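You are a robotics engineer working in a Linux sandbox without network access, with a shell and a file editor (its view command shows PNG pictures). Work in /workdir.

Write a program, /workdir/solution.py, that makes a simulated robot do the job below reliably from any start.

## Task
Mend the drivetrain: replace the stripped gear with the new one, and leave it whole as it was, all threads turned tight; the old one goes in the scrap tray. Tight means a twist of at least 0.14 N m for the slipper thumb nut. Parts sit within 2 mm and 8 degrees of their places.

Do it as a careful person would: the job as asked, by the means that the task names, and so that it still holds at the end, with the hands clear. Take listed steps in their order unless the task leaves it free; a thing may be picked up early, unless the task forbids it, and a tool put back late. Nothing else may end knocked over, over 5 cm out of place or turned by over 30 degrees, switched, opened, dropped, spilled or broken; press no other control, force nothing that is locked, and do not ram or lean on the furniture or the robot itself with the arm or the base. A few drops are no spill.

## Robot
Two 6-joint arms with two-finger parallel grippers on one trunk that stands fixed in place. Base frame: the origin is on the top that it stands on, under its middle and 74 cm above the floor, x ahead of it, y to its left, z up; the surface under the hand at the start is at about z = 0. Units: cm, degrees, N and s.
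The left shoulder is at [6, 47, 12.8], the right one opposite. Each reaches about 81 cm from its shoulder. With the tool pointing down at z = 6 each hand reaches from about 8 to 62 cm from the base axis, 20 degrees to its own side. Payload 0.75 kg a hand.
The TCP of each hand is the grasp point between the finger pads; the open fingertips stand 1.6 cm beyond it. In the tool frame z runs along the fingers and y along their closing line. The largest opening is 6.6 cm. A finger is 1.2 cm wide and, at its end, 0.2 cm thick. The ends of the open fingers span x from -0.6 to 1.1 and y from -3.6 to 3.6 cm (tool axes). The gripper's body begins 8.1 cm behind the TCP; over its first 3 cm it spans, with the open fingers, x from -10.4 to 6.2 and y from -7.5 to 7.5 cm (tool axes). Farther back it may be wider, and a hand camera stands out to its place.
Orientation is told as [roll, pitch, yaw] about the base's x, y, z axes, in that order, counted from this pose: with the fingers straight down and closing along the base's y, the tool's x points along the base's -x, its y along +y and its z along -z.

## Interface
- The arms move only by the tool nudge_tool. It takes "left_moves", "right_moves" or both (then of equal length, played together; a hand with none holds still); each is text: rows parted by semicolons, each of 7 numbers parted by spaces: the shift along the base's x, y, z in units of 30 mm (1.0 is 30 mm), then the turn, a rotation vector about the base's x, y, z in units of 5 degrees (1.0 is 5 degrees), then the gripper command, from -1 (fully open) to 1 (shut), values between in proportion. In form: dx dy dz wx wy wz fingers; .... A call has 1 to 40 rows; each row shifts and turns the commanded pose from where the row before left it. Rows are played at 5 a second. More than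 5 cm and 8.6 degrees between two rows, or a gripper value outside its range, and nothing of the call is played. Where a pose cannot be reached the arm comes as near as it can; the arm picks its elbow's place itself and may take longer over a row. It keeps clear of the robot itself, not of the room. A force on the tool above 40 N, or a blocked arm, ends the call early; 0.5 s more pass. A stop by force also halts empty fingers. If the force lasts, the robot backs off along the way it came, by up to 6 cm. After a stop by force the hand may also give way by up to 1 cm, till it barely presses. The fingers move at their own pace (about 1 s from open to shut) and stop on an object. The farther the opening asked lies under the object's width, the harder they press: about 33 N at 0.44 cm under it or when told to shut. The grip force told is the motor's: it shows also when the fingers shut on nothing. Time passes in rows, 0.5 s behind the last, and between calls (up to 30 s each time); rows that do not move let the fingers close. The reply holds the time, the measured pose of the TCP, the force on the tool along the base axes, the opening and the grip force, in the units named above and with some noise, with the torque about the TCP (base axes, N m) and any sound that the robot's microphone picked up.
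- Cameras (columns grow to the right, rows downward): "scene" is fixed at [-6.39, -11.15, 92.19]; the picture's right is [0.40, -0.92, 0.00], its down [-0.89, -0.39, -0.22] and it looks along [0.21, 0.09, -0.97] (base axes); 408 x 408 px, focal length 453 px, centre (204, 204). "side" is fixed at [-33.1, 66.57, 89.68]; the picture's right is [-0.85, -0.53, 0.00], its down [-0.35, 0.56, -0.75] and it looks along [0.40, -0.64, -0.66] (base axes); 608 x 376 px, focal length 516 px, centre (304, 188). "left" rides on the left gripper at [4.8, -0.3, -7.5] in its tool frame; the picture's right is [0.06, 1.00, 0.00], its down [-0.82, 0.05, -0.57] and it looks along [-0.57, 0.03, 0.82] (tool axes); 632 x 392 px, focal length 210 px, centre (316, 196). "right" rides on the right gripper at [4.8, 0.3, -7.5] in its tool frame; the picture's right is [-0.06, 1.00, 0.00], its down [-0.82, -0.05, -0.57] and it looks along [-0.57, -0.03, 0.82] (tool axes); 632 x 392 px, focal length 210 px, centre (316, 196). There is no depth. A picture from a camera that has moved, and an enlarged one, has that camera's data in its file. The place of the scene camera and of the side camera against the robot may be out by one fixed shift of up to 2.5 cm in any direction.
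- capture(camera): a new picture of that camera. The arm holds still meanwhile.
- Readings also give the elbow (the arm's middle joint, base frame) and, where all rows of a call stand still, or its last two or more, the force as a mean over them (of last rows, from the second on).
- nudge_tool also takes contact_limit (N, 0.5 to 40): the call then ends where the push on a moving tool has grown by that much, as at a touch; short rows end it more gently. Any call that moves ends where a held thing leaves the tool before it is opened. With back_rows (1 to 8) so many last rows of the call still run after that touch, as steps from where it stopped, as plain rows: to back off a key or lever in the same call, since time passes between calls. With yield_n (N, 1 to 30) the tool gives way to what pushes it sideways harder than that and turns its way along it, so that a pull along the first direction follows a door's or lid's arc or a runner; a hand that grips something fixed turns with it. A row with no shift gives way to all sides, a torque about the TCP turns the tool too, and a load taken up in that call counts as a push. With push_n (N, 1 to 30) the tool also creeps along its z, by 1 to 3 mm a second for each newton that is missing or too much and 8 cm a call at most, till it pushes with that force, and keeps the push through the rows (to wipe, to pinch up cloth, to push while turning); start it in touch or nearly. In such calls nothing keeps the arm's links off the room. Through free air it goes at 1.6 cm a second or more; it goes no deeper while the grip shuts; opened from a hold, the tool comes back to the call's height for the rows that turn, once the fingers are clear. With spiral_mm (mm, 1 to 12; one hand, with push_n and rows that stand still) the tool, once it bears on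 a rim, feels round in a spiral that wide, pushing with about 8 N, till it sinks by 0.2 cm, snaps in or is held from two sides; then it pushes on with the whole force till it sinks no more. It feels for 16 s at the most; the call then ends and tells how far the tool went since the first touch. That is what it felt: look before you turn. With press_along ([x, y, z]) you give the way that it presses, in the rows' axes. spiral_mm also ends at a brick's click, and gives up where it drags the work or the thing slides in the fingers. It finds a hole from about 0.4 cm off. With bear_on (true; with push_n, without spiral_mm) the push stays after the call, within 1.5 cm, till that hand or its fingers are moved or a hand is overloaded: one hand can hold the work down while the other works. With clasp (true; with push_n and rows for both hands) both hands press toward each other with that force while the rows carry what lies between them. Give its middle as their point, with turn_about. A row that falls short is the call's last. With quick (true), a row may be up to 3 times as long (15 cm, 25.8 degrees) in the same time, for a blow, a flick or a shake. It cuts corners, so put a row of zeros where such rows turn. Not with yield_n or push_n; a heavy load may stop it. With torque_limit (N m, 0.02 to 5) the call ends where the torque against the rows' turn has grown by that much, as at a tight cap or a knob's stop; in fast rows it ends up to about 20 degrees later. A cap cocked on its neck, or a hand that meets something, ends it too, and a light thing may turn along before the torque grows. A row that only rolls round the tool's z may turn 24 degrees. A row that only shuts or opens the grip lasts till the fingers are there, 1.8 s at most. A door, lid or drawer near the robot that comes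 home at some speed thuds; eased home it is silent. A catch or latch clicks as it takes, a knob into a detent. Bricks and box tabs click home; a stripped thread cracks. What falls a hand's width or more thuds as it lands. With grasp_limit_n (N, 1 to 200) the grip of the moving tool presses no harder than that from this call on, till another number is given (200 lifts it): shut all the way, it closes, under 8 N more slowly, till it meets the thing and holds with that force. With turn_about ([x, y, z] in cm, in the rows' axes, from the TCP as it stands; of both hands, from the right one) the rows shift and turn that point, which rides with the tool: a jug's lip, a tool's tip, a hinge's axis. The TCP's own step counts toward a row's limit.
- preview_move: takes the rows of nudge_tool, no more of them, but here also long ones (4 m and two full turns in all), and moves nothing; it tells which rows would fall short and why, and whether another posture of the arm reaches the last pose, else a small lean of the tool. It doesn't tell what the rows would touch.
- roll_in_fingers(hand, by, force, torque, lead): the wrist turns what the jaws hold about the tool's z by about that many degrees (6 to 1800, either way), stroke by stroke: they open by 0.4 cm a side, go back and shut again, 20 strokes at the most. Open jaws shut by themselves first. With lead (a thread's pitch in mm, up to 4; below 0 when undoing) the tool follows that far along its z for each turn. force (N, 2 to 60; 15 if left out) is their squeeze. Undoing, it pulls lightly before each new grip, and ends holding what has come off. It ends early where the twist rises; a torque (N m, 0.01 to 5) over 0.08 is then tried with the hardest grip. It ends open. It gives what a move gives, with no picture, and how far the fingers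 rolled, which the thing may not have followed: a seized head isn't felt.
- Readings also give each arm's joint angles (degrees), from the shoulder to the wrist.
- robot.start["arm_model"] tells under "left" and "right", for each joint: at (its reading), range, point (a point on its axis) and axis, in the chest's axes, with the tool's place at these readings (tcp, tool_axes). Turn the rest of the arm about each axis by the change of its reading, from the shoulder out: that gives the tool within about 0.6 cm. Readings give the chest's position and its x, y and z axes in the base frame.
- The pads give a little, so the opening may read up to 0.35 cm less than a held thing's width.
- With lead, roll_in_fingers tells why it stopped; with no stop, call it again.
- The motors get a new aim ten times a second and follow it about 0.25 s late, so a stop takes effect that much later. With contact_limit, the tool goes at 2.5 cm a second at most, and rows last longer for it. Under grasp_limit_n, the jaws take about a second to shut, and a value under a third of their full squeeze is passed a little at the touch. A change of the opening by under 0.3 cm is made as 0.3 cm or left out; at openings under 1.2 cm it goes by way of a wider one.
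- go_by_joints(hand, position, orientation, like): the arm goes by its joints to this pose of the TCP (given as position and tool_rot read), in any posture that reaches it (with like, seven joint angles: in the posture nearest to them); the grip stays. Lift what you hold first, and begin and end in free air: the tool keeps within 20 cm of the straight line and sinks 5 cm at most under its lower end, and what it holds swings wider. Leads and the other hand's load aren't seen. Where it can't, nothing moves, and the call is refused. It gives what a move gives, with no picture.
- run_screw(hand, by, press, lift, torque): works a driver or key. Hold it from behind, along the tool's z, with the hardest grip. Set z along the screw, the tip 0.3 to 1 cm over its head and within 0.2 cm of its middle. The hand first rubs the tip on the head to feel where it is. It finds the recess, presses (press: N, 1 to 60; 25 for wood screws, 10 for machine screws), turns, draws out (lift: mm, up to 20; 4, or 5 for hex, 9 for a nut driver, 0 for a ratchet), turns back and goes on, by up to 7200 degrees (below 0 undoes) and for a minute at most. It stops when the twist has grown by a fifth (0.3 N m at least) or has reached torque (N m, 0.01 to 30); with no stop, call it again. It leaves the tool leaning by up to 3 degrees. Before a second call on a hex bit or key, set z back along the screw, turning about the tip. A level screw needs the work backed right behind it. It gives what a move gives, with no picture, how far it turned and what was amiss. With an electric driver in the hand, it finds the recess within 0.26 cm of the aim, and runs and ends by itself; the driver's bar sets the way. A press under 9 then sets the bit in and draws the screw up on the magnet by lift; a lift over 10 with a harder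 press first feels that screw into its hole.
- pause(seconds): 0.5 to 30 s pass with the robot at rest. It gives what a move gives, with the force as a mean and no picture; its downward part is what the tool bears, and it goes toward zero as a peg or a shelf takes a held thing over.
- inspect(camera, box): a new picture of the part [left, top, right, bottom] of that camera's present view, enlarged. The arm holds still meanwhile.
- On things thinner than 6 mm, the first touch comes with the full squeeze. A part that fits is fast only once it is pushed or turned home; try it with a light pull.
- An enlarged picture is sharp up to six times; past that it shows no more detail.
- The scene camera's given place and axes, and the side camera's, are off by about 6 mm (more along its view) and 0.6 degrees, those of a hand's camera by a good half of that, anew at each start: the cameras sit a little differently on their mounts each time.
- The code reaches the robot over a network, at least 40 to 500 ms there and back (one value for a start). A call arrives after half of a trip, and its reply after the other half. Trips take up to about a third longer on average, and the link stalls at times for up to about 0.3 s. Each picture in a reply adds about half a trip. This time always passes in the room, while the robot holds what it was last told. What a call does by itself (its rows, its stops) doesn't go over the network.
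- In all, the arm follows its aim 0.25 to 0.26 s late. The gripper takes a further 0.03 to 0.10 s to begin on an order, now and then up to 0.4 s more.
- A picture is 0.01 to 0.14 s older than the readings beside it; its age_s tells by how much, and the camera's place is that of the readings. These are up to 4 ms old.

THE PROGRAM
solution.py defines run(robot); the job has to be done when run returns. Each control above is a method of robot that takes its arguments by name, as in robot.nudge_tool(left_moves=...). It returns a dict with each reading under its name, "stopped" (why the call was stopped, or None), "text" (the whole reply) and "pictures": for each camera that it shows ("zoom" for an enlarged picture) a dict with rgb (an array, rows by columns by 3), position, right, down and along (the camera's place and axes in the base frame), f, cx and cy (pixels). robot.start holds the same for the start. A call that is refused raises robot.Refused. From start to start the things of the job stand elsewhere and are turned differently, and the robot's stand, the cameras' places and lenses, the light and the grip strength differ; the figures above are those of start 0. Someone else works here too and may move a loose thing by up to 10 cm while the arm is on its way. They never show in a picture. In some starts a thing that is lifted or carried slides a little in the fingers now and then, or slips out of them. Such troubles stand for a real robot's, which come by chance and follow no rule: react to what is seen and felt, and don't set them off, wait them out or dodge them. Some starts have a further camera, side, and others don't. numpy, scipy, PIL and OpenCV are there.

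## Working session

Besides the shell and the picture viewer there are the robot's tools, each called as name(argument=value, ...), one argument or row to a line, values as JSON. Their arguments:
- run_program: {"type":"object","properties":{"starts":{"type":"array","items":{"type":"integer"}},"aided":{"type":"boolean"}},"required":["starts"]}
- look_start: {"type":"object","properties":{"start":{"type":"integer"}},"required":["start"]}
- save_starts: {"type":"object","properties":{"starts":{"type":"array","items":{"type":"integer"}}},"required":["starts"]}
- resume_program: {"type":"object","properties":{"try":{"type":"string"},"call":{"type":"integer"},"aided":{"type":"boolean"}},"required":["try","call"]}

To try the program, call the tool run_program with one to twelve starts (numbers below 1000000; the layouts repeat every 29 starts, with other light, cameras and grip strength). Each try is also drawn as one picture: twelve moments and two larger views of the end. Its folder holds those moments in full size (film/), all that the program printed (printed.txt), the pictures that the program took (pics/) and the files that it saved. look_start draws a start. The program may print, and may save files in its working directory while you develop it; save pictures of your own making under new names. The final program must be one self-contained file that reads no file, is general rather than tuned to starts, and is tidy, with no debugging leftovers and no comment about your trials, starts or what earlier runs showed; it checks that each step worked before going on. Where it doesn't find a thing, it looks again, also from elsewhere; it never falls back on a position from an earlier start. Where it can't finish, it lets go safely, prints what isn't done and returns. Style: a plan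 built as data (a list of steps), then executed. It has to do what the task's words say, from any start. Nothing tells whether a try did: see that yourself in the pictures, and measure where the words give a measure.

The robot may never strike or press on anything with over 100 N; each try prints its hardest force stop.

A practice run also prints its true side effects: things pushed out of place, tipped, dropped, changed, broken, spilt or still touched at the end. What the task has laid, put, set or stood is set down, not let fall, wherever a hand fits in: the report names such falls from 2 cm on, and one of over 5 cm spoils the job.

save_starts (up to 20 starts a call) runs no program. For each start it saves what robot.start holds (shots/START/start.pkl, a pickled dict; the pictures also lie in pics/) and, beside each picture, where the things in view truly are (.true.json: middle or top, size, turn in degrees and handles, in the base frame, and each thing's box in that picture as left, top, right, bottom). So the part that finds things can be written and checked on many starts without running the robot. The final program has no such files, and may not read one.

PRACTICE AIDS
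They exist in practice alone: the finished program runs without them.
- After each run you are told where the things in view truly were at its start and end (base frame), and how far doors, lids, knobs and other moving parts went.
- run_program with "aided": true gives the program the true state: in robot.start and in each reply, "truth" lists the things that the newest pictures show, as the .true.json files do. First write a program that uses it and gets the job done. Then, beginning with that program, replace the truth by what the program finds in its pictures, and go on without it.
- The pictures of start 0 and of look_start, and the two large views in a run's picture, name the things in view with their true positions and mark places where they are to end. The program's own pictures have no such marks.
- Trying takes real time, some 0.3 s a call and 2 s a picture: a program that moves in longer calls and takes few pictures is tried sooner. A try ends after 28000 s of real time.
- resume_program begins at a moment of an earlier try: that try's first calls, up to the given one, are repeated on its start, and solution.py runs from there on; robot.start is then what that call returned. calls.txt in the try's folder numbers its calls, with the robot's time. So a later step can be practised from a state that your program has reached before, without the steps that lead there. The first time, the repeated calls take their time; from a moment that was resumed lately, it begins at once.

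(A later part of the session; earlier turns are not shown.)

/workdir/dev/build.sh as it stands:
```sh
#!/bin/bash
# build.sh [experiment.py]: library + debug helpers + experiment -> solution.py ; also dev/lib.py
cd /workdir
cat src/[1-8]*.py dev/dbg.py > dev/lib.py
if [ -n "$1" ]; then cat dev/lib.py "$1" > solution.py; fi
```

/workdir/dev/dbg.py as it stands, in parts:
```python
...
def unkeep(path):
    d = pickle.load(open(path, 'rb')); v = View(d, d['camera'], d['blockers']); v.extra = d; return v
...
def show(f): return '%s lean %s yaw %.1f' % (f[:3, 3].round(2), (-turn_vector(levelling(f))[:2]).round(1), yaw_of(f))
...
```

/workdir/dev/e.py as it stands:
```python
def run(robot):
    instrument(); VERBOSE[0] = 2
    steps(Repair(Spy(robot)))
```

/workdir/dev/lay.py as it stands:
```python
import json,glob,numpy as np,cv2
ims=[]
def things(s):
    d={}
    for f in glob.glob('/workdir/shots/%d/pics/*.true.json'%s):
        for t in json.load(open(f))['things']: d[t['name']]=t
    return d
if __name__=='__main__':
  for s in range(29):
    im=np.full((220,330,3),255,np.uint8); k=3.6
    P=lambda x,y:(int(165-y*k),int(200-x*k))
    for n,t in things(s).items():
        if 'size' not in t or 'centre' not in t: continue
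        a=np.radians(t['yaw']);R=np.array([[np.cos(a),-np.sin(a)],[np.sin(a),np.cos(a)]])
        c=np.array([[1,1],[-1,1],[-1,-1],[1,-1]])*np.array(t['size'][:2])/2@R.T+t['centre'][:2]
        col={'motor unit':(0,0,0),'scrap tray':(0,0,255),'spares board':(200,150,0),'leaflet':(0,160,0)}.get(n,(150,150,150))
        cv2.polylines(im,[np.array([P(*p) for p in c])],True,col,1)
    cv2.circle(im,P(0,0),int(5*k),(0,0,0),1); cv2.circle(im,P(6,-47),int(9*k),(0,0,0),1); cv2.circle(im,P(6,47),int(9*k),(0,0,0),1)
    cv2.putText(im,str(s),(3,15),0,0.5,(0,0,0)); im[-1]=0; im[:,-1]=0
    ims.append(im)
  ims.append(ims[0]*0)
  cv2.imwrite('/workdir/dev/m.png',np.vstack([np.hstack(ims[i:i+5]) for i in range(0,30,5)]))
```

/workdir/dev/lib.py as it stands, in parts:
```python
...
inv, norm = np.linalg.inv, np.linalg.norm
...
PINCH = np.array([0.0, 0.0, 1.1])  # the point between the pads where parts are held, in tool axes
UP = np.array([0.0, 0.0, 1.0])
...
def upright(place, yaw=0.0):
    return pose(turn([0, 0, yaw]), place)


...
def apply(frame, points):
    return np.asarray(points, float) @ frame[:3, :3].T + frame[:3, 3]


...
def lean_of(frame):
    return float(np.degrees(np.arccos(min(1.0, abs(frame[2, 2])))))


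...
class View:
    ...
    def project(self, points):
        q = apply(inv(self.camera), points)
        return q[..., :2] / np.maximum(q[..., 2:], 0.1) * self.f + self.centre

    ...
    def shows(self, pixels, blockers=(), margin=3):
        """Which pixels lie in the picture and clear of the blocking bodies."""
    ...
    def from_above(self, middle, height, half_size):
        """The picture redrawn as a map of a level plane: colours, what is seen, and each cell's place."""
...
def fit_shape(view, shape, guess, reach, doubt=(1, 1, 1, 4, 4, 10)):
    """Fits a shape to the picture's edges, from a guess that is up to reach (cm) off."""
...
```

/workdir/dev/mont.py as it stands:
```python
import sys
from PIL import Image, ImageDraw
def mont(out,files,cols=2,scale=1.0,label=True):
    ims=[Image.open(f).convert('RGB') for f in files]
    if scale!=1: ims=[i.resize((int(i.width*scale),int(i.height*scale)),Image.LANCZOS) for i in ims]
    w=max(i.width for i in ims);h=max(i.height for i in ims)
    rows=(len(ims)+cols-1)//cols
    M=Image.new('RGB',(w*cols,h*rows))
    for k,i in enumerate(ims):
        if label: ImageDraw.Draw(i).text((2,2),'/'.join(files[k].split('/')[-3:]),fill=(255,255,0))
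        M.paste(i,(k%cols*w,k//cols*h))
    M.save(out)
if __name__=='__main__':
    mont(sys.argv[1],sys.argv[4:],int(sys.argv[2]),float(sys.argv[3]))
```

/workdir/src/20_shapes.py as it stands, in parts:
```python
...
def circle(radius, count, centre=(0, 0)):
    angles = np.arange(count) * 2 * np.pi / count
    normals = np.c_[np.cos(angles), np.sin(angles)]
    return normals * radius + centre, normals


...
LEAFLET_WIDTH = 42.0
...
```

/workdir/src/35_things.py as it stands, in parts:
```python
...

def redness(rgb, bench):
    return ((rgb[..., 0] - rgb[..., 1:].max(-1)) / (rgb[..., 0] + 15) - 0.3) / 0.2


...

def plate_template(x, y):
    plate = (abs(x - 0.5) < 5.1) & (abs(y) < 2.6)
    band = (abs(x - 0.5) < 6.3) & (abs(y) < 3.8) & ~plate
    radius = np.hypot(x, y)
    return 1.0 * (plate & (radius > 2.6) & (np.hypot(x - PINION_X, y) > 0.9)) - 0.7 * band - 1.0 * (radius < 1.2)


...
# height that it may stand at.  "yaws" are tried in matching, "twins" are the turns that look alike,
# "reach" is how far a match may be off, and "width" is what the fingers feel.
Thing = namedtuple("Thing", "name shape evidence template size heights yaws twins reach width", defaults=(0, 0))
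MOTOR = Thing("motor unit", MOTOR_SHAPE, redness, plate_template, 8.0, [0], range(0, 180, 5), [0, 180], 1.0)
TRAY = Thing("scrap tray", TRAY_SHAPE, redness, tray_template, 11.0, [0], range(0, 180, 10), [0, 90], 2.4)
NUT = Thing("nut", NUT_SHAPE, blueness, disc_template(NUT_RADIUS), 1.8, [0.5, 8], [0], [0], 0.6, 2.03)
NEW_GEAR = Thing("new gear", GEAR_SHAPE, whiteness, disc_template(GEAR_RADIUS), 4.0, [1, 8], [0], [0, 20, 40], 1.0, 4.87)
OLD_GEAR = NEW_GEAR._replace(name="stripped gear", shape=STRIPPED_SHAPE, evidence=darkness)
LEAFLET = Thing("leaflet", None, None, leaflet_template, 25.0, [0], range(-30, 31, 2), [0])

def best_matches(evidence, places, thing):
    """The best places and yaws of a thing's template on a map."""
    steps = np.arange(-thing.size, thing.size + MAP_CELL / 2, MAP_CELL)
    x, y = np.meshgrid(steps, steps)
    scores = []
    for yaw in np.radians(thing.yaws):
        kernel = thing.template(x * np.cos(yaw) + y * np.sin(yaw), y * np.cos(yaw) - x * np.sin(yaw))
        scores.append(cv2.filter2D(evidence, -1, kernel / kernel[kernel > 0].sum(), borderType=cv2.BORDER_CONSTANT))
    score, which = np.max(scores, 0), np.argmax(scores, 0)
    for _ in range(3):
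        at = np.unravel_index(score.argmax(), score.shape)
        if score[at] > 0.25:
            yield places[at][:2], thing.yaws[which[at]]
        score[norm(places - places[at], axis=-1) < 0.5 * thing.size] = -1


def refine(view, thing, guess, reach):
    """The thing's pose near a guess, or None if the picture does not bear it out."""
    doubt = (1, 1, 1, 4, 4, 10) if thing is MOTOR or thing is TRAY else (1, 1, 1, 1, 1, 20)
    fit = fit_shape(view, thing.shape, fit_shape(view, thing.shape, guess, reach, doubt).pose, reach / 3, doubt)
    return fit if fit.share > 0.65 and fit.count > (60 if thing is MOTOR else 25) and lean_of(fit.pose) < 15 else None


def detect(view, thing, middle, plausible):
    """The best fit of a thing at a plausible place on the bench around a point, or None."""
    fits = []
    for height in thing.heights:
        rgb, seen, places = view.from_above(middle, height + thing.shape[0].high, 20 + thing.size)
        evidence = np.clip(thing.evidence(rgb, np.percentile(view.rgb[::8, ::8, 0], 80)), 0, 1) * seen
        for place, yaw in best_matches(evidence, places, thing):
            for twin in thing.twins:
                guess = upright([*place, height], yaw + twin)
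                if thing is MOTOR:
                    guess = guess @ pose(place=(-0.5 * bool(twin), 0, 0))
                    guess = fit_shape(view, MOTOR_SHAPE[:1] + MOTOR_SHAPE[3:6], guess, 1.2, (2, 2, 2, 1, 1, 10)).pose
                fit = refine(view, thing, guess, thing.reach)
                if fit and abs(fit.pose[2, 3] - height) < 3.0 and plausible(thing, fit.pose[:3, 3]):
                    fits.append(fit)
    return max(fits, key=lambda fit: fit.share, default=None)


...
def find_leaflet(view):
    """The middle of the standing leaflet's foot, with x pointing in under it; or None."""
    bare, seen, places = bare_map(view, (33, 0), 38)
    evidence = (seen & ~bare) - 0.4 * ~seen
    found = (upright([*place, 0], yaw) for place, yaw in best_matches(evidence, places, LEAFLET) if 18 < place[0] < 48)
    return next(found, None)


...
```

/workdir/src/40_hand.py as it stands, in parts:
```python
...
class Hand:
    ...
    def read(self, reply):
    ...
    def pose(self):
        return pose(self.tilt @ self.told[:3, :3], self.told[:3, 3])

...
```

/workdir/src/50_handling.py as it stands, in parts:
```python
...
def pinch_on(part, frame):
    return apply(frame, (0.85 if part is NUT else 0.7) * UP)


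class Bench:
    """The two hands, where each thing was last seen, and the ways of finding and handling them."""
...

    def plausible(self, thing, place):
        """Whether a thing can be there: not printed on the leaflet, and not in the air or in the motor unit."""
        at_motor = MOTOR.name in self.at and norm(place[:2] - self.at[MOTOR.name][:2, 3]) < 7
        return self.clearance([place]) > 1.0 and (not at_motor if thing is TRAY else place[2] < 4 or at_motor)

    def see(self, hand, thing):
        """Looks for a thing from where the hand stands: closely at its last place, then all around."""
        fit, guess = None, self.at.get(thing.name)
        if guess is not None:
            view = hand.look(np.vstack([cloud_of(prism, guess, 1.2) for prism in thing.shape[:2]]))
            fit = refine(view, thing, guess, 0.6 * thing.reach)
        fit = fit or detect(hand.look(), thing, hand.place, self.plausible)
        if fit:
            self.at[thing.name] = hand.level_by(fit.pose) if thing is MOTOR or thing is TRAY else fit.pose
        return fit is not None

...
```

```bash
cd /workdir; python3 - <<'E'
p='/workdir/src/35_things.py'; s=open(p).read()
old=s[s.index('def redness'):s.index('def plate_template')]
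new='''def redness(rgb):
    return np.clip(((rgb[..., 0] - rgb[..., 1:].max(-1)) / (rgb[..., 0] + 15) - 0.3) / 0.2, 0, 1)


def blueness(rgb):
    return np.clip(((rgb[..., 2] - np.maximum(rgb[..., 0], 0.9 * rgb[..., 1])) / (rgb[..., 2] + 15) - 0.22) / 0.15, 0, 1)


def greyness(rgb):
    return np.clip((rgb.min(-1) / (rgb.max(-1) + 1) - 0.4) / 0.3, 0, 1)


def whiteness(rgb):
    return 1.5 * np.log(np.maximum(rgb.min(-1), 50) / 50) * (0.5 + 0.5 * greyness(rgb))


def darkness(rgb):
    return greyness(rgb) * np.clip((190 - rgb.max(-1)) / 70, 0, 1)


'''
s=s.replace(old,new)
s=s.replace('''def best_matches(evidence, places, thing):''','''def best_matches(evidence, places, thing, allowed):''')
s=s.replace("score, which = np.max(scores, 0), np.argmax(scores, 0)\n    for _ in range(3):","score, which = np.max(scores, 0) * allowed, np.argmax(scores, 0)\n    for _ in range(4):")
s=s.replace("    return fit if fit.share > 0.65 and fit.count > (60 if thing is MOTOR else 25) and lean_of(fit.pose) < 15 else None",
"    share, count = (0.55, 25) if thing.width else (0.7, 50)\n    return fit if fit.share > share and fit.count > count and lean_of(fit.pose) < 15 else None")
s=s.replace("doubt = (1, 1, 1, 4, 4, 10) if thing is MOTOR or thing is TRAY else (1, 1, 1, 1, 1, 20)","doubt = (1, 1, 1, 1, 1, 20) if thing.width else (1, 1, 1, 4, 4, 10)")
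s=s.replace('''        evidence = np.clip(thing.evidence(rgb, np.percentile(view.rgb[::8, ::8, 0], 80)), 0, 1) * seen
        for place, yaw in best_matches(evidence, places, thing):
''','''        allowed = seen & plausible(thing, places - thing.shape[0].high * UP)
        for place, yaw in best_matches(thing.evidence(rgb) * seen, places, thing, allowed):
''')
s=s.replace('''    evidence = (seen & ~bare) - 0.4 * ~seen
    found = (upright([*place, 0], yaw) for place, yaw in best_matches(evidence, places, LEAFLET) if 18 < place[0] < 48)
    return next(found, None)
''','''    matches = best_matches((seen & ~bare) - 0.4 * ~seen, places, LEAFLET, abs(places[..., 0] - 33) < 15)
    return next((upright([*place, 0], yaw) for place, yaw in matches), None)
''')
s=s.replace('and "width" is what the fingers feel.','and "width" is what the fingers feel of a part.')
open(p,'w').write(s)
p='/workdir/src/50_handling.py'; s=open(p).read()
old=s[s.index('    def plausible'):s.index('    def see(')]
new='''    def plausible(self, thing, places):
        """Where a thing can be: not among the leaflet's pictures, not in the air, not in the motor unit."""
        printed = at_motor = np.zeros(places.shape[:-1], bool)
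        if LEAFLET.name in self.at:
            behind, beside, _ = np.moveaxis(apply(inv(self.at[LEAFLET.name]), places), -1, 0)
            printed = (behind > 0) & (abs(beside) < LEAFLET_WIDTH / 2 + behind)
        if MOTOR.name in self.at:
            at_motor = norm(places[..., :2] - self.at[MOTOR.name][:2, 3], axis=-1) < 7
        return ~printed & (~at_motor if thing is TRAY else at_motor | (places[..., 2] < 4))

'''
s=s.replace(old,new)
s=s.replace("(0.85 if part is NUT else 0.7)","(0.85 if part is NUT else 0.55)")
open(p,'w').write(s)
E
dev/build.sh dev/e.py
cat > dev/t6.py <<'E'
"""detection on all stored wide views, against the truth"""
from ds import *
from lay import things
from multiprocessing import Pool
NM={'motor unit':MOTOR,'scrap tray':TRAY,'slipper thumb nut':NUT,'new gear':NEW_GEAR,'stripped gear':OLD_GEAR}
def one(f):
    cv2.setNumThreads(1)
    v=unkeep(f); T={t['name']:t for t in v.extra.get('truth') or []}; s=int(re.search(r'start(\d+)',f)[1])%29; T0=things(s); out=[]
    b=Bench.__new__(Bench); l=T0['leaflet']; a=l['yaw']+90
    m=T0['motor unit']; b.at={'leaflet':upright([*l['centre'][:2],0],a)@pose(place=(-8.5,0,0)),'motor unit':upright([*m['centre'][:2],0],m['yaw'])@pose(place=(-1.62,0,0))}
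    hand=apply(v.extra['tool'],PINCH)
    for n,th in NM.items():
        if n not in T: continue
        c=np.array(T[n]['centre'],float)
        if th is MOTOR: c=b.at['motor unit'][:3,3]+7*UP
        r=th.size*0.6; ring=c+np.c_[circle(r,12)[0],np.zeros(12)]
        if v.shows(v.project(ring)).mean()<0.9 or norm(c[:2]-hand[:2])>22 or c[2]>10: continue
        if th is OLD_GEAR and 'slipper thumb nut' in T and norm(np.array(T['slipper thumb nut']['centre'])-c)<3: continue
        fit=detect(v,th,hand,b.plausible)
        out.append((n,f,None if fit is None else round(float(norm(fit.pose[:2,3]-c[:2])),1),fit and round(fit.share,2),round(float(norm(c[:2]-hand[:2])))))
    return out
if __name__=='__main__':
    fs=sorted(sum((glob.glob('runs/%s*/v*w.pkl'%a) for a in sys.argv[1:]),[]))
    with Pool(2) as p: R=sum(p.map(one,fs),[])
    for n in NM:
        r=[x for x in R if x[0]==n]; bad=[x for x in r if x[2] is None or x[2]>3.5]
        print(n,len(r),'bad',len(bad),'least share',min([x[3] for x in r if x[3]]+[9]))
        for x in bad[:12]: print('   ',x[1:])
E
OMP_NUM_THREADS=1 python3 dev/t6.py 026 031 032
```

```text
motor unit 30 bad 0 least share 0.95
scrap tray 17 bad 0 least share 0.97
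slipper thumb nut 34 bad 2 least share 0.89
    ('runs/032_start1/v001_rw.pkl', None, None, 4)
    ('runs/032_start1/v002_rw.pkl', None, None, 4)
new gear 32 bad 1 least share 1.0
    ('runs/032_start16/v043_lw.pkl', 3.8, 1.0, 19)
stripped gear 3 bad 0 least share 0.83
```

```bash
cd /workdir; cat > dev/t5.py <<'E'
from ds import *
view=unkeep('runs/032_start1/v001_rw.pkl'); thing=NUT; middle=apply(view.extra['tool'],PINCH)
rgb, seen, places = view.from_above(middle, 9.4, 22)
for place,yaw in best_matches(thing.evidence(rgb)*seen,places,thing,seen):
    g=upright([*place,8]); d=(1,1,1,1,1,20); f=fit_shape(view,thing.shape,fit_shape(view,thing.shape,g,.6,d).pose,.2,d)
    print('  ',place.round(1),show(f.pose),round(f.share,2),f.count)
    u=view.project(apply(g,1.4*UP)).astype(int); print(view.rgb[u[1]-5,u[0]])
E
python3 dev/t5.py; python3 dev/mont.py dev/m.png 1 1 runs/032_start1/v001_rw.jpg
```

```text
   [31.7 -9.2] [31.97 -9.02  7.94] lean [-0.5 -0.3] yaw -5.0 1.0 50
[ 52.  66. 106.]
   [32.5 -8.7] [32.29 -9.16  7.43] lean [-0.5 -0.3] yaw -12.2 1.0 50
[ 48.  67. 116.]
```

View /workdir/dev/m.png

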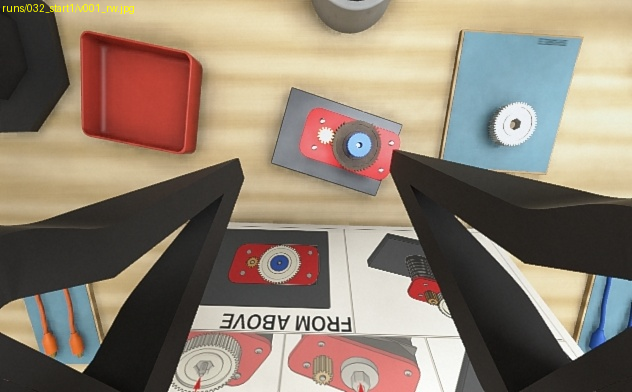

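```bash
cd /workdir; python3 - <<'E'
p='/workdir/src/35_things.py'; s=open(p).read()
s=s.replace("np.clip(((rgb[..., 2] - np.maximum(rgb[..., 0], 0.9 * rgb[..., 1])) / (rgb[..., 2] + 15) - 0.22) / 0.15, 0, 1)","np.clip((rgb[..., 2] - rgb[..., :2].max(-1)) / (rgb[..., 2] + 15) / 0.25, 0, 1.2)")
open(p,'w').write(s)
E
dev/build.sh dev/e.py; OMP_NUM_THREADS=1 python3 dev/t6.py 026 031 032
```

```text
motor unit 30 bad 0 least share 0.95
scrap tray 17 bad 0 least share 0.97
slipper thumb nut 34 bad 0 least share 0.85
new gear 32 bad 1 least share 1.0
    ('runs/032_start16/v043_lw.pkl', 3.8, 1.0, 19)
stripped gear 3 bad 0 least share 0.83
```

run_program(
  starts=[2,3,4,6,7,8,11,12],
  aided=true,
)

```text
start 2: the program ran to its end; ended at 31 s after 21 calls; force stops 0; side effects: none; picture: runs/033_start2/film.png
truly, at the start (base frame, cm): motor unit middle [19.9, 1.7, 4.5], turned -101.0 degrees; new gear middle [17.9, 20.8, 1.9], turned -91.0 degrees; slipper thumb nut middle [20.2, 3.2, 9.2], turned -101.0 degrees; stripped gear middle [20.2, 3.2, 8.0], turned -101.0 degrees; scrap top [14.2, -23.7, 0.4], turned -94.0 degrees; leaflet middle [43.1, 1.0, 13.3], turned -88.0 degrees; spares board middle [15.4, 20.8, 1.0], turned -91.0 degrees; scrap tray middle [14.2, -23.7, 1.4], turned -94.0 degrees; blue phase lead middle [40.4, 41.7, 1.0]; blue bullet plug middle [49.5, 39.5, 1.3], turned -90.0 degrees; first lead board middle [42.8, 46.2, 0.4], turned -90.0 degrees; orange phase lead middle [40.4, -45.9, 1.0]; blue bullet plug middle [49.5, 43.9, 1.3], turned -90.0 degrees; orange bullet plug middle [49.6, -43.7, 1.3], turned -90.0 degrees; second lead board middle [42.8, -45.9, 0.4], turned -90.0 degrees; yellow phase lead middle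 [40.3, 50.7, 1.0]
truly, at the end (base frame, cm): motor unit middle [19.9, 1.7, 4.5], turned -101.0 degrees; new gear middle [17.9, 20.8, 1.9], turned -91.0 degrees; slipper thumb nut middle [20.2, 3.2, 9.2], turned -101.0 degrees; stripped gear middle [20.2, 3.2, 8.0], turned -101.0 degrees; scrap top [14.2, -23.7, 0.4], turned -94.0 degrees; scrap tray middle [14.2, -23.7, 1.4], turned -94.0 degrees; spares board middle [15.4, 20.8, 1.0], turned -91.0 degrees; blue phase lead middle [40.4, 41.7, 1.0]; orange phase lead middle [40.4, -45.9, 1.0]; second lead board middle [42.8, -45.9, 0.4], turned -90.0 degrees; first lead board middle [42.8, 46.2, 0.4], turned -90.0 degrees; yellow phase lead middle [40.3, 50.7, 1.0]; blue bullet plug middle [49.5, 39.5, 1.3], turned -90.0 degrees; orange bullet plug middle [49.6, -43.7, 1.3], turned -90.0 degrees; blue bullet plug middle [49.5, 43.9, 1.3], turned -90.0 degrees; orange bullet plug middle [49.6, -48.1, 1.3], turned -90.0 degrees
tray [ 13.02 -23.46   0.39] lean [-0.  0.] yaw 82.8 share 1.00 130 tilt [-2.9  0.5]
   go r [26.  -4.  25.1] in 1.0 n 1  [ 0.18 -0.02  0.31  0.61 -0.37 -0.8 ]
===== survey c14 t19 
c15 t21 gap r [25.944 -3.97  23.83 ] yaw 0.9 lean -0.2 J1 64.9 F [6. 9. 0.] Mz -0.01 gap 3.99 
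Trying to unscrew the thumb nut: the nut is out of reach.
c16 t22 gap r [25.944 -3.978 23.87 ] yaw 0.9 lean -0.2 J1 64.9 F [4. 9. 1.] Mz 0.04 gap 3.99 
Trying to unscrew the thumb nut: the nut is out of reach.
c17 t24 gap r [25.924 -3.978 23.89 ] yaw 1.0 lean -0.2 J1 64.9 F [5. 9. 1.] Mz 0.01 gap 3.99 
Trying to unscrew the thumb nut: the nut is out of reach.
c18 t25 gap r [25.913 -3.976 23.92 ] yaw 1.0 lean -0.2 J1 64.9 F [4. 8. 1.] Mz 0.01 gap 3.99 
Trying to unscrew the thumb nut: the nut is out of reach.
GAVE UP unscrew the thumb nut
===== trouble c18 t25 
   go r [ 22.  -32.   25.1] in 1.0 n 2  [-0.06 -0.05  0.25  0.44 -0.77 -0.32]
   go r [ 22.  -32.   23.1] in 1.0 n 1  [ 0.12  0.09 -0.31 -0.35  0.65  0.27]
............................................................................................................................................................................................................................................................................................................................................................................................................................................................................................................................................................................................................................................................................................................................................................................................................................................................................................................................................................................................................................................................................................................................................................................................................................................................................................................................................................................................................................................................................................................................................................

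start 3: the program ran to its end; ended at 24 s after 19 calls; force stops 0; side effects: none; picture: runs/033_start3/film.png
truly, at the start (base frame, cm): motor unit middle [17.2, -2.5, 4.5], turned -79.0 degrees; new gear middle [16.2, 20.3, 1.9], turned -88.0 degrees; slipper thumb nut middle [16.9, -0.9, 9.2], turned -79.0 degrees; stripped gear middle [16.9, -0.9, 8.0], turned -79.0 degrees; scrap top [13.2, -26.2, 0.4], turned -81.0 degrees; leaflet middle [39.9, -0.4, 13.3], turned -80.0 degrees; scrap tray middle [13.2, -26.2, 1.4], turned -81.0 degrees; spares board middle [13.7, 20.2, 1.0], turned -88.0 degrees; blue phase lead middle [40.4, 41.7, 1.0]; orange phase lead middle [40.3, -45.9, 1.0]; second lead board middle [42.8, -45.9, 0.4], turned -90.0 degrees; orange bullet plug middle [49.5, -43.7, 1.3], turned -90.0 degrees; blue bullet plug middle [49.5, 43.9, 1.3], turned -90.0 degrees; first lead board middle [42.8, 46.2, 0.4], turned -90.0 degrees; orange bullet plug middle [49.5, -48.1, 1.3], turned -90.0 degrees
truly, at the end (base frame, cm): motor unit middle [17.2, -2.5, 4.5], turned -79.0 degrees; new gear middle [16.2, 20.3, 1.9], turned -88.0 degrees; slipper thumb nut middle [16.9, -0.9, 9.2], turned -79.0 degrees; stripped gear middle [16.9, -0.9, 8.0], turned -79.0 degrees; scrap top [13.2, -26.2, 0.4], turned -81.0 degrees; scrap tray middle [13.2, -26.2, 1.4], turned -81.0 degrees; spares board middle [13.7, 20.2, 1.0], turned -88.0 degrees; blue phase lead middle [40.4, 41.7, 1.0]; orange phase lead middle [40.3, -45.9, 1.0]; first lead board middle [42.8, 46.2, 0.4], turned -90.0 degrees; yellow phase lead middle [40.3, 50.7, 1.0]; second lead board middle [42.8, -45.9, 0.4], turned -90.0 degrees; blue bullet plug middle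 [49.5, 39.5, 1.3], turned -90.0 degrees; blue bullet plug middle [49.5, 43.9, 1.3], turned -90.0 degrees; yellow bullet plug middle [49.5, 48.5, 1.3], turned -90.0 degrees; orange bullet plug middle [49.5, -43.7, 1.3], turned -90.0 degrees
an [-0. -0.] yaw -78.4 share 1.00 217 tilt [1.4 4.7]
  see v002 r scrap tray [ 13.12 -26.12  -1.18] lean [-0.  0.] yaw 100.0 share 1.00 130 tilt [1.4 4.8]
   go r [26.  -4.  25.1] in 1.0 n 1  [ 0.11 -0.17 -0.07  1.15 -0.22 -1.06]
===== survey c14 t16 
c15 t18 gap r [25.998 -3.707 24.31 ] yaw 1.1 lean -0.4 J1 67.4 F [ 5. 14.  3.] Mz -0.01 gap 4.0 
Trying to unscrew the thumb nut: the nut is out of reach.
c16 t19 gap r [25.998 -3.707 24.34 ] yaw 1.1 lean -0.4 J1 67.4 F [ 5. 12.  3.] Mz 0.01 gap 4.0 
Trying to unscrew the thumb nut: the nut is out of reach.
c17 t20 gap r [25.998 -3.727 24.37 ] yaw 1.1 lean -0.4 J1 67.4 F [ 5. 12.  4.] Mz 0.01 gap 4.0 
Trying to unscrew the thumb nut: the nut is out of reach.
c18 t21 gap r [25.988 -3.725 24.4  ] yaw 1.1 lean -0.4 J1 67.5 F [ 5. 11.  2.] Mz 0.0 gap 4.0 
Trying to unscrew the thumb nut: the nut is out of reach.
GAVE UP unscrew the thumb nut
===== trouble c18 t21 
   go r [ 22.  -32.   23.1] in 1.0 n 1  [ 0.17  0.37 -0.93 -2.89  0.76 -0.13]
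............................................................................................................................................................................................................................................................................................................................................................................................................................................................................................................................................................................................................................................................................................................................................................................................................................................................................................................................................................................................................................................................................................................................................................................................................................................................................................................................................................................................................................................................................................................................................................

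start 4: the program ran to its end; ended at 26 s after 19 calls; force stops 0; side effects: none; picture: runs/033_start4/film.png
truly, at the start (base frame, cm): motor unit middle [15.7, -6.6, 4.5], turned -103.0 degrees; new gear middle [18.0, 17.6, 1.9], turned -87.0 degrees; slipper thumb nut middle [16.1, -5.1, 9.2], turned -103.0 degrees; stripped gear middle [16.1, -5.1, 8.0], turned -103.0 degrees; scrap top [12.4, -25.8, 0.4], turned -95.0 degrees; leaflet middle [43.1, -0.6, 13.3], turned -106.0 degrees; spares board middle [15.5, 17.4, 1.0], turned -87.0 degrees; scrap tray middle [12.4, -25.8, 1.4], turned -95.0 degrees; orange phase lead middle [40.4, -45.9, 1.0]; second lead board middle [42.8, -45.9, 0.4], turned -90.0 degrees; orange bullet plug middle [49.6, -43.7, 1.3], turned -90.0 degrees; blue phase lead middle [40.4, 41.7, 1.0]; blue bullet plug middle [49.5, 39.5, 1.3], turned -90.0 degrees
truly, at the end (base frame, cm): motor unit middle [15.7, -6.6, 4.5], turned -103.0 degrees; new gear middle [18.0, 17.6, 1.9], turned -87.0 degrees; slipper thumb nut middle [16.1, -5.1, 9.2], turned -103.0 degrees; stripped gear middle [16.1, -5.1, 8.0], turned -103.0 degrees; scrap top [12.4, -25.8, 0.4], turned -95.0 degrees; scrap tray middle [12.4, -25.8, 1.4], turned -95.0 degrees; spares board middle [15.5, 17.4, 1.0], turned -87.0 degrees; blue phase lead middle [40.4, 41.7, 1.0]; orange phase lead middle [40.4, -45.9, 1.0]; second lead board middle [42.8, -45.9, 0.4], turned -90.0 degrees; first lead board middle [42.8, 46.2, 0.4], turned -90.0 degrees; yellow phase lead middle [40.3, 50.7, 1.0]; blue bullet plug middle [49.5, 39.5, 1.3], turned -90.0 degrees; orange bullet plug middle [49.6, -43.7, 1.3], turned -90.0 degrees; blue bullet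 plug middle [49.5, 43.9, 1.3], turned -90.0 degrees; yellow bullet plug middle [49.5, 48.5, 1.3], turned -90.0 degrees
.29] lean [-0. -0.] yaw -101.0 share 0.98 232 tilt [0.7 2.3]
  see v002 r scrap tray [ 13.75 -26.74   0.01] lean [-0. -0.] yaw 87.4 share 1.00 130 tilt [-0.2  2.1]
   go r [26.  -4.  25.1] in 1.0 n 1  [-0.07  0.17  0.29  0.54 -0.47 -0.77]
===== survey c13 t16 
c14 t18 gap r [26.19 -4.1  23.93] yaw 0.7 lean -0.0 J1 65.5 F [ 6. 10.  2.] Mz 0.05 gap 4.0 
Trying to unscrew the thumb nut: the nut is out of reach.
c15 t20 gap r [26.19  -4.098 23.96 ] yaw 0.7 lean -0.0 J1 65.5 F [ 4. 10.  1.] Mz 0.05 gap 4.0 
Trying to unscrew the thumb nut: the nut is out of reach.
c16 t21 gap r [26.172 -4.098 23.99 ] yaw 0.7 lean -0.1 J1 65.6 F [4. 9. 1.] Mz 0.04 gap 4.0 
Trying to unscrew the thumb nut: the nut is out of reach.
c17 t22 gap r [26.162 -4.096 24.02 ] yaw 0.7 lean -0.1 J1 65.6 F [4. 9. 2.] Mz 0.04 gap 4.0 
Trying to unscrew the thumb nut: the nut is out of reach.
GAVE UP unscrew the thumb nut
===== trouble c17 t22 
   go r [ 22.  -32.   23.1] in 1.0 n 2  [-0.07 -0.08  0.26  0.78 -0.86 -0.15]
.................................................................................................................................................................................................................................................................................................................................................................................................................................................................................................................................................................................................................................................................................................................................................................................................................................................................................................................................................................................................................................................................................................................................................................................................................................................................................................................................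...........................................................................................................................................................................................................................

start 6: the program ran to its end; ended at 840 s after 526 calls; force stops 0; side effects: none; picture: runs/033_start6/film.png
truly, at the start (base frame, cm): motor unit middle [18.7, -5.1, 4.5], turned -66.0 degrees; new gear middle [16.2, 14.0, 1.9], turned -99.0 degrees; slipper thumb nut middle [18.0, -3.7, 9.2], turned -66.0 degrees; stripped gear middle [18.0, -3.7, 8.0], turned -66.0 degrees; scrap top [17.5, -24.9, 0.4], turned -80.0 degrees; leaflet middle [40.2, -9.1, 13.3], turned -83.0 degrees; spares board middle [13.8, 14.3, 1.0], turned -99.0 degrees; scrap tray middle [17.5, -24.9, 1.4], turned -80.0 degrees; blue phase lead middle [40.4, 36.7, 1.0]; blue bullet plug middle [49.5, 34.5, 1.3], turned -90.0 degrees; blue bullet plug middle [49.5, 38.9, 1.3], turned -90.0 degrees; first lead board middle [42.8, 41.2, 0.4], turned -90.0 degrees; orange phase lead middle [40.4, -50.9, 1.0]; yellow phase lead middle [40.3, 45.7, 1.0]; yellow bullet plug middle [49.5, 43.5, 1.3], turned -90.0 degrees; second lead board middle [42.8, -50.9, 0.4], turned -90.0 degrees
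truly, at the end (base frame, cm): motor unit middle [18.6, -5.3, 4.5], turned -66.0 degrees; new gear middle [17.9, -3.8, 8.0], turned -66.0 degrees; slipper thumb nut middle [18.0, -3.8, 9.2], turned -10.0 degrees; stripped gear middle [16.9, -25.2, 0.9], turned -40.0 degrees; scrap top [17.5, -24.9, 0.4], turned -80.0 degrees; scrap tray middle [17.5, -24.9, 1.4], turned -80.0 degrees; blue phase lead middle [40.4, 36.7, 1.0]; spares board middle [13.8, 14.3, 1.0], turned -99.0 degrees; yellow phase lead middle [40.3, 45.7, 1.0]; first lead board middle [42.8, 41.2, 0.4], turned -90.0 degrees; leaflet middle [40.2, -9.1, 13.3], turned -83.0 degrees; orange phase lead middle [40.4, -50.9, 1.0]; second lead board middle [42.8, -50.9, 0.4], turned -90.0 degrees; orange bullet plug middle [49.6, -48.7, 1.3], turned -90.0 degrees; orange bullet plug middle [49.6, -53.1, 1.3], turned -90.0 degrees
5.8 F [ 7. 16.  1.] Mz 0.28 gap 2.07 sli[18.0, -3.8, 9.2] y4 t0
T 0.06 -34 0.16 0.00 2.07
c519 t830 twist -8 r [17.676 -3.241  9.957] yaw -41.5 lean 19.7 J1 66.1 F [ 8. 16.  1.] Mz 0.3 gap 2.07 sli[18.0, -3.8, 9.2] y-3 t0
T 0.04 -42 0.19 0.08 2.07
c520 t831 twist -9 r [17.668 -3.245  9.954] yaw -49.4 lean 19.7 J1 66.9 F [ 7. 14. -0.] Mz 0.43 gap 2.07 sli[18.0, -3.8, 9.2] y-10 t0
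T 0.02 -50 0.33 0.18 2.07
c521 t832 gap r [17.625 -3.296  9.904] yaw -50.8 lean 18.1 J1 66.9 F [ 4. 11. -2.] Mz -0.03 gap 4.08 
c522 t834 rise 3.00 r [17.711 -3.305 12.763] yaw -51.3 lean 17.9 J1 66.9 F [ 1.  2. -7.] Mz -0.12 gap 4.08 
  see v093 r motor unit [17.64 -3.24  0.39] lean [ 0. -0.] yaw -67.6 share 0.97 188 tilt [-2.1 -1.5]
  see v094 r nut [17.64 -3.27  8.88] lean [-1.  -0.6] yaw -146.9 share 1.00 60 tilt [-2.1 -1.5]
  SEEN nut on motor unit [ 0.031 -0.007  8.489]
===== tighten_nut c524 t834 
   go r [ 22.  -32.   23.1] in 1.0 n 2  [ 0.1   0.07 -0.08  0.04 -0.33 -0.49]
===== clear_hands c526 t840 
............................................................................................................................................................................................................................................................................................................................................................................................................................................................................................................................................................................................................................................................................................................................................................................................................................................................................................................................................................................................................................................................................................................................................................................................................................................................................................................................................................................................................................................................................................................................................................

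start 7: the program ran to its end; ended at 586 s after 371 calls; force stops 0; side effects: none; picture: runs/033_start7/film.png
truly, at the start (base frame, cm): motor unit middle [16.7, -7.6, 4.5], turned -91.0 degrees; new gear middle [10.1, 15.6, 1.9], turned -102.0 degrees; slipper thumb nut middle [16.7, -6.0, 9.2], turned -91.0 degrees; stripped gear middle [16.7, -6.0, 8.0], turned -91.0 degrees; scrap top [10.5, -28.1, 0.4], turned -81.0 degrees; yellow bullet plug middle [44.5, 47.9, 1.3], turned -90.0 degrees; yellow phase lead middle [35.3, 45.7, 1.0]; yellow bullet plug middle [44.5, 43.5, 1.3], turned -90.0 degrees; first lead board middle [37.8, 41.2, 0.4], turned -90.0 degrees; blue bullet plug middle [44.5, 38.9, 1.3], turned -90.0 degrees; blue phase lead middle [35.4, 36.7, 1.0]; blue bullet plug middle [44.5, 34.5, 1.3], turned -90.0 degrees; leaflet middle [38.7, -5.5, 13.3], turned -86.0 degrees; scrap tray middle [10.5, -28.1, 1.4], turned -81.0 degrees; orange phase lead middle [35.3, -50.9, 1.0]; orange bullet plug middle [44.5, -48.7, 1.3], turned -90.0 degrees
truly, at the end (base frame, cm): motor unit middle [16.7, -7.6, 4.5], turned -91.0 degrees; new gear middle [16.8, -6.0, 8.0], turned -91.0 degrees; slipper thumb nut middle [16.8, -6.0, 9.6], turned 47.0 degrees; stripped gear middle [9.6, -28.8, 0.9], turned -5.0 degrees; scrap top [10.6, -28.5, 0.4], turned -81.0 degrees; scrap tray middle [10.6, -28.5, 1.4], turned -81.0 degrees; blue phase lead middle [35.4, 36.7, 1.0]; yellow phase lead middle [35.3, 45.7, 1.0]; first lead board middle [37.8, 41.2, 0.4], turned -90.0 degrees; spares board middle [7.7, 16.2, 1.0], turned -102.0 degrees; blue bullet plug middle [44.5, 34.5, 1.3], turned -90.0 degrees; orange phase lead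 middle [35.3, -50.9, 1.0]; blue bullet plug middle [44.5, 38.9, 1.3], turned -90.0 degrees; yellow bullet plug middle [44.5, 43.5, 1.3], turned -90.0 degrees; second lead board middle [37.8, -50.9, 0.4], turned -90.0 degrees; leaflet middle [38.7, -5.5, 13.3], turned -86.0 degrees
.2 lean 19.9 J1 74.5 F [ 2. 14. -4.] Mz -0.07 gap 2.02 sli[16.8, -6.0, 9.6] y-25 t0
c364 t572 rise 1.90 r [16.962 -6.287 10.31 ] yaw -90.1 lean 19.9 J1 74.4 F [ -1.   3. -14.] Mz -0.04 gap 2.03 sli[16.8, -6.0, 9.6] y-24 t0
c365 t573 gap r [16.969 -6.297 10.34 ] yaw -89.9 lean 19.9 J1 74.4 F [ -1.   3. -14.] Mz 0.05 gap 1.96 
  !! c366 stopped in row 13 (right hand): the held thing left the tool; the commanded pose is now the measured one None []
c366 t577 twist 120 r [17.401 -6.084 11.203] yaw 0.9 lean 19.9 J1 67.8 F [-2. -4. -2.] Mz -0.09 gap 0.0 sli[16.8, -6.0, 9.6] y47 t0
Trying to start the nut on its thread: the nut has slipped from the fingers.
c368 t580 gap r [17.058 -6.2   10.459] yaw 0.3 lean 20.3 J1 67.2 F [1. 0. 2.] Mz -0.05 gap 4.0 
c369 t582 rise 3.04 r [17.173 -6.214 13.286] yaw 0.7 lean 20.0 J1 67.2 F [ 0.  3. -6.] Mz -0.06 gap 4.0 
GAVE UP start the nut on its thread
===== trouble c369 t582 
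   go r [ 22.  -32.   23.1] in 1.0 n 2  [-0.11 -0.08  0.19  0.61 -0.56 -0.33]
............................................................................................................................................................................................................................................................................................................................................................................................................................................................................................................................................................................................................................................................................................................................................................................................................................................................................................................................................................................................................................................................................................................................................................................................................................................................................................................................................................................................................................................................................................................................................................

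start 8: the program ran to its end; ended at 596 s after 471 calls; force stops 1, the hardest at 40 N; side effects: none; picture: runs/033_start8/film.png
truly, at the start (base frame, cm): motor unit middle [16.2, 0.4, 4.5], turned -59.0 degrees; new gear middle [16.6, 19.4, 1.9], turned -85.0 degrees; slipper thumb nut middle [15.3, 1.7, 9.2], turned -59.0 degrees; stripped gear middle [15.3, 1.7, 8.0], turned -59.0 degrees; scrap top [17.6, -25.2, 0.4], turned -102.0 degrees; leaflet middle [42.5, -0.2, 13.3], turned -80.0 degrees; spares board middle [14.1, 19.2, 1.0], turned -85.0 degrees; scrap tray middle [17.6, -25.2, 1.4], turned -102.0 degrees; blue phase lead middle [40.4, 41.7, 1.0]; blue bullet plug middle [49.5, 39.5, 1.3], turned -90.0 degrees; first lead board middle [42.8, 46.2, 0.4], turned -90.0 degrees; blue bullet plug middle [49.5, 43.9, 1.3], turned -90.0 degrees; orange phase lead middle [40.4, -45.9, 1.0]; orange bullet plug middle [49.6, -43.7, 1.3], turned -90.0 degrees; second lead board middle [42.8, -45.9, 0.4], turned -90.0 degrees; yellow phase lead middle [40.3, 50.7, 1.0]
truly, at the end (base frame, cm): motor unit middle [15.4, 0.0, 4.5], turned -53.0 degrees; new gear middle [14.4, 1.3, 8.0], turned -52.0 degrees; slipper thumb nut middle [14.4, 1.3, 9.7], turned -54.0 degrees; stripped gear middle [16.8, -25.2, 0.9], turned -34.0 degrees; scrap top [17.3, -25.3, 0.4], turned -102.0 degrees; scrap tray middle [17.3, -25.3, 1.4], turned -102.0 degrees; spares board middle [14.0, 19.4, 1.0], turned -85.0 degrees; blue phase lead middle [40.4, 41.7, 1.0]; orange phase lead middle [40.4, -45.9, 1.0]; first lead board middle [42.8, 46.2, 0.4], turned -90.0 degrees; yellow phase lead middle [40.3, 50.7, 1.0]; second lead board middle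 [42.8, -45.9, 0.4], turned -90.0 degrees; blue bullet plug middle [49.5, 43.9, 1.3], turned -90.0 degrees; orange bullet plug middle [49.6, -43.7, 1.3], turned -90.0 degrees; yellow bullet plug middle [49.5, 48.5, 1.3], turned -90.0 degrees; orange bullet plug middle [49.6, -48.1, 1.3], turned -90.0 degrees
ew[14.7, 1.4, 8.0] y-54 t0
   go r [15.2  2.1 10.8] in 0.12 n 3  [-0.04 -0.02  0.15  0.05  0.09 -0.13]
  load v110 nut [-0.29 -0.02 -1.43] lean [-0.   0.1] yaw -64.1 share 0.86 69 gap 1.98 mot[15.5, 0.1, 4.5] y-54 t0 sli[14.6, 1.4, 9.7] y-54 t0 new[14.6, 1.4, 8.0] y-53 t0
  see v111 r motor unit [14.52  1.9  -0.85] lean [-0.  0.] yaw -53.2 share 0.99 127 tilt [0.5 4.4]
  !! c468 stopped in row 3 (right hand): the held thing left the tool; the commanded pose is now the measured one None []
Trying to start the nut on its thread: the nut has slipped from the fingers.
c469 t591 gap r [14.578  2.162 12.191] yaw 14.4 lean 23.4 J1 73.1 F [-3. -7. -3.] Mz -0.08 gap 4.0 mot[15.4, 0.0, 4.5] y-53 t0 sli[14.4, 1.3, 9.7] y-54 t0 new[14.4, 1.3, 8.0] y-52 t0
c470 t592 rise 1.31 r [14.621  2.256 13.73 ] yaw 14.5 lean 23.2 J1 73.1 F [-3. -8. -6.] Mz -0.04 gap 4.0 
GAVE UP start the nut on its thread
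===== trouble c470 t592 
   go r [ 22.  -32.   23.1] in 1.0 n 1  [-0.04  0.   -0.99 -2.95  0.7  -0.52]
............................................................................................................................................................................................................................................................................................................................................................................................................................................................................................................................................................................................................................................................................................................................................................................................................................................................................................................................................................................................................................................................................................................................................................................................................................................................................................................................................................................................................................................................................................................................................................

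start 11: the program ran to its end; ended at 968 s after 556 calls; force stops 0; side effects: none; picture: runs/033_start11/film.png
truly, at the start (base frame, cm): motor unit middle [15.3, -3.8, 4.5], turned -105.0 degrees; new gear middle [12.2, 19.0, 1.9], turned -121.0 degrees; slipper thumb nut middle [15.7, -2.3, 9.2], turned -105.0 degrees; stripped gear middle [15.7, -2.3, 8.0], turned -105.0 degrees; scrap top [8.9, -21.9, 0.4], turned -90.0 degrees; leaflet middle [39.6, 0.9, 13.3], turned -94.0 degrees; scrap tray middle [8.9, -21.9, 1.4], turned -90.0 degrees; spares board middle [10.1, 20.3, 1.0], turned -121.0 degrees; orange phase lead middle [35.4, -45.9, 1.0]; orange bullet plug middle [44.6, -43.7, 1.3], turned -90.0 degrees; second lead board middle [37.8, -45.9, 0.4], turned -90.0 degrees; blue bullet plug middle [44.5, 39.5, 1.3], turned -90.0 degrees; blue phase lead middle [35.4, 41.7, 1.0]; orange bullet plug middle [44.6, -48.1, 1.3], turned -90.0 degrees; blue bullet plug middle [44.5, 43.9, 1.3], turned -90.0 degrees; first lead board middle [37.8, 46.2, 0.4], turned -90.0 degrees
truly, at the end (base frame, cm): motor unit middle [15.3, -3.8, 4.5], turned -105.0 degrees; new gear middle [15.7, -2.2, 8.0], turned -105.0 degrees; slipper thumb nut middle [15.7, -2.3, 9.2], turned -58.0 degrees; stripped gear middle [8.2, -21.8, 0.9], turned -62.0 degrees; scrap top [8.9, -21.9, 0.4], turned -90.0 degrees; blue phase lead middle [35.4, 41.7, 1.0]; scrap tray middle [8.9, -21.9, 1.4], turned -90.0 degrees; spares board middle [10.0, 20.5, 1.0], turned -121.0 degrees; orange phase lead middle [35.4, -45.9, 1.0]; first lead board middle [37.8, 46.2, 0.4], turned -90.0 degrees; second lead board middle [37.8, -45.9, 0.4], turned -90.0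 degrees; yellow phase lead middle [35.3, 50.7, 1.0]; blue bullet plug middle [44.5, 39.5, 1.3], turned -90.0 degrees; blue bullet plug middle [44.5, 43.9, 1.3], turned -90.0 degrees; orange bullet plug middle [44.6, -43.7, 1.3], turned -90.0 degrees; orange bullet plug middle [44.6, -48.1, 1.3], turned -90.0 degrees
 -8 r [15.561 -1.891  9.637] yaw -71.7 lean 20.7 J1 73.7 F [ 5. 16. -1.] Mz 0.27 gap 1.95 sli[15.7, -2.3, 9.2] y-52 t0
T 0.16 -72 0.24 0.10 1.95
c549 t957 twist -8 r [15.565 -1.884  9.657] yaw -79.4 lean 20.7 J1 75.0 F [ 5. 17. -1.] Mz 0.32 gap 1.95 sli[15.7, -2.3, 9.2] y-58 t0
T 0.13 -80 0.31 0.24 1.95
c550 t959 gap r [15.513 -2.093  9.564] yaw -81.0 lean 17.9 J1 75.0 F [ 3. 10. -3.] Mz -0.06 gap 4.05 
c551 t961 rise 3.00 r [15.679 -1.944 12.403] yaw -81.3 lean 17.8 J1 75.0 F [ 1.  2. -7.] Mz -0.08 gap 4.05 
  see v102 r motor unit [15.58 -2.04  0.07] lean [0. 0.] yaw -101.2 share 0.92 167 tilt [-0.9  2.7]
  see v103 r nut [15.6  -2.1   8.51] lean [-1.5 -1.5] yaw 149.2 share 1.00 63 tilt [-0.9  2.7]
  SEEN nut on motor unit [0.051 0.029 8.438]
===== tighten_nut c553 t961 
c554 t963 rise 1.09 r [15.609 -1.867 13.494] yaw -81.2 lean 19.6 J1 75.0 F [ 1.  2. -7.] Mz -0.05 gap 4.05 
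   go r [ 22.  -32.   23.1] in 1.0 n 2  [ 0.03 -0.02 -0.01  0.36 -0.38 -0.22]
===== clear_hands c556 t968 
............................................................................................................................................................................................................................................................................................................................................................................................................................................................................................................................................................................................................................................................................................................................................................................................................................................................................................................................................................................................................................................................................................................................................................................................................................................................................................................................................................................................................................................................................................................................................................

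start 12: the program ran to its end; ended at 846 s after 482 calls; force stops 0; side effects: none; picture: runs/033_start12/film.png
truly, at the start (base frame, cm): motor unit middle [20.9, -6.9, 4.5], turned -69.0 degrees; new gear middle [16.8, 18.3, 1.9], turned -87.0 degrees; slipper thumb nut middle [20.3, -5.4, 9.2], turned -69.0 degrees; stripped gear middle [20.3, -5.4, 8.0], turned -69.0 degrees; scrap top [13.6, -26.8, 0.4], turned -59.0 degrees; leaflet middle [40.8, -4.6, 13.3], turned -92.0 degrees; spares board middle [14.3, 18.2, 1.0], turned -87.0 degrees; scrap tray middle [13.6, -26.8, 1.4], turned -59.0 degrees; orange phase lead middle [40.3, -50.9, 1.0]; blue phase lead middle [40.4, 36.7, 1.0]; second lead board middle [42.8, -50.9, 0.4], turned -90.0 degrees; orange bullet plug middle [49.5, -48.7, 1.3], turned -90.0 degrees; orange bullet plug middle [49.5, -53.1, 1.3], turned -90.0 degrees; blue bullet plug middle [49.5, 38.9, 1.3], turned -90.0 degrees; first lead board middle [42.8, 41.2, 0.4], turned -90.0 degrees; yellow phase lead middle [40.3, 45.7, 1.0]
truly, at the end (base frame, cm): motor unit middle [20.7, -7.4, 4.5], turned -68.0 degrees; new gear middle [20.1, -5.8, 8.0], turned -8.0 degrees; slipper thumb nut middle [20.1, -5.9, 9.2], turned 35.0 degrees; stripped gear middle [13.1, -27.4, 0.9], turned 30.0 degrees; scrap top [13.0, -27.0, 0.4], turned -59.0 degrees; scrap tray middle [13.0, -27.0, 1.4], turned -59.0 degrees; spares board middle [14.3, 18.3, 1.0], turned -87.0 degrees; blue phase lead middle [40.4, 36.7, 1.0]; yellow phase lead middle [40.3, 45.7, 1.0]; first lead board middle [42.8, 41.2, 0.4], turned -90.0 degrees; blue bullet plug middle [49.5, 34.5, 1.3], turned -90.0 degrees; orange phase lead middle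 [40.3, -50.9, 1.0]; blue bullet plug middle [49.5, 38.9, 1.3], turned -90.0 degrees; leaflet middle [40.8, -4.6, 13.3], turned -92.0 degrees; yellow bullet plug middle [49.5, 43.5, 1.3], turned -90.0 degrees; second lead board middle [42.8, -50.9, 0.4], turned -90.0 degrees
z 0.16 gap 2.05 sli[20.1, -5.9, 9.2] y50 t0
T 0.28 -74 0.11 0.00 2.05
c476 t835 twist -8 r [20.303 -5.944  9.317] yaw -81.7 lean 20.1 J1 67.6 F [ 8. 20. -4.] Mz 0.28 gap 2.05 mot[20.7, -7.4, 4.5] y-68 t0 sli[20.1, -5.9, 9.2] y42 t0
T 0.26 -82 0.26 0.03 2.05
c477 t836 twist -8 r [20.362 -5.92   9.385] yaw -89.6 lean 20.1 J1 68.9 F [ 7. 20. -4.] Mz 0.29 gap 2.08 sli[20.1, -5.9, 9.2] y35 t0
T 0.23 -90 0.29 0.21 2.08
c478 t838 gap r [20.397 -5.932  9.384] yaw -89.8 lean 16.3 J1 68.9 F [1. 1. 1.] Mz 0.01 gap 4.08 
c479 t841 rise 3.00 r [20.438 -5.994 12.586] yaw -91.4 lean 16.7 J1 68.8 F [ 1.  1. -7.] Mz -0.02 gap 4.08 
  see v089 r motor unit [20.42 -5.99 -0.29] lean [ 0. -0.] yaw -65.7 share 0.96 175 tilt [2.3 1.5]
  see v090 r nut [20.43 -6.09  8.12] lean [-3.1 -0.7] yaw 173.7 share 1.00 63 tilt [2.3 1.5]
  SEEN nut on motor unit [ 0.098 -0.03   8.403]
===== tighten_nut c481 t841 
   go r [ 22.  -32.   23.1] in 1.0 n 1  [-0.26 -0.38 -0.99 -0.26 -1.44  0.5 ]
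===== clear_hands c482 t845 
............................................................................................................................................................................................................................................................................................................................................................................................................................................................................................................................................................................................................................................................................................................................................................................................................................................................................................................................................................................................................................................................................................................................................................................................................................................................................................................................................................................................................................................................................................................................................................
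```

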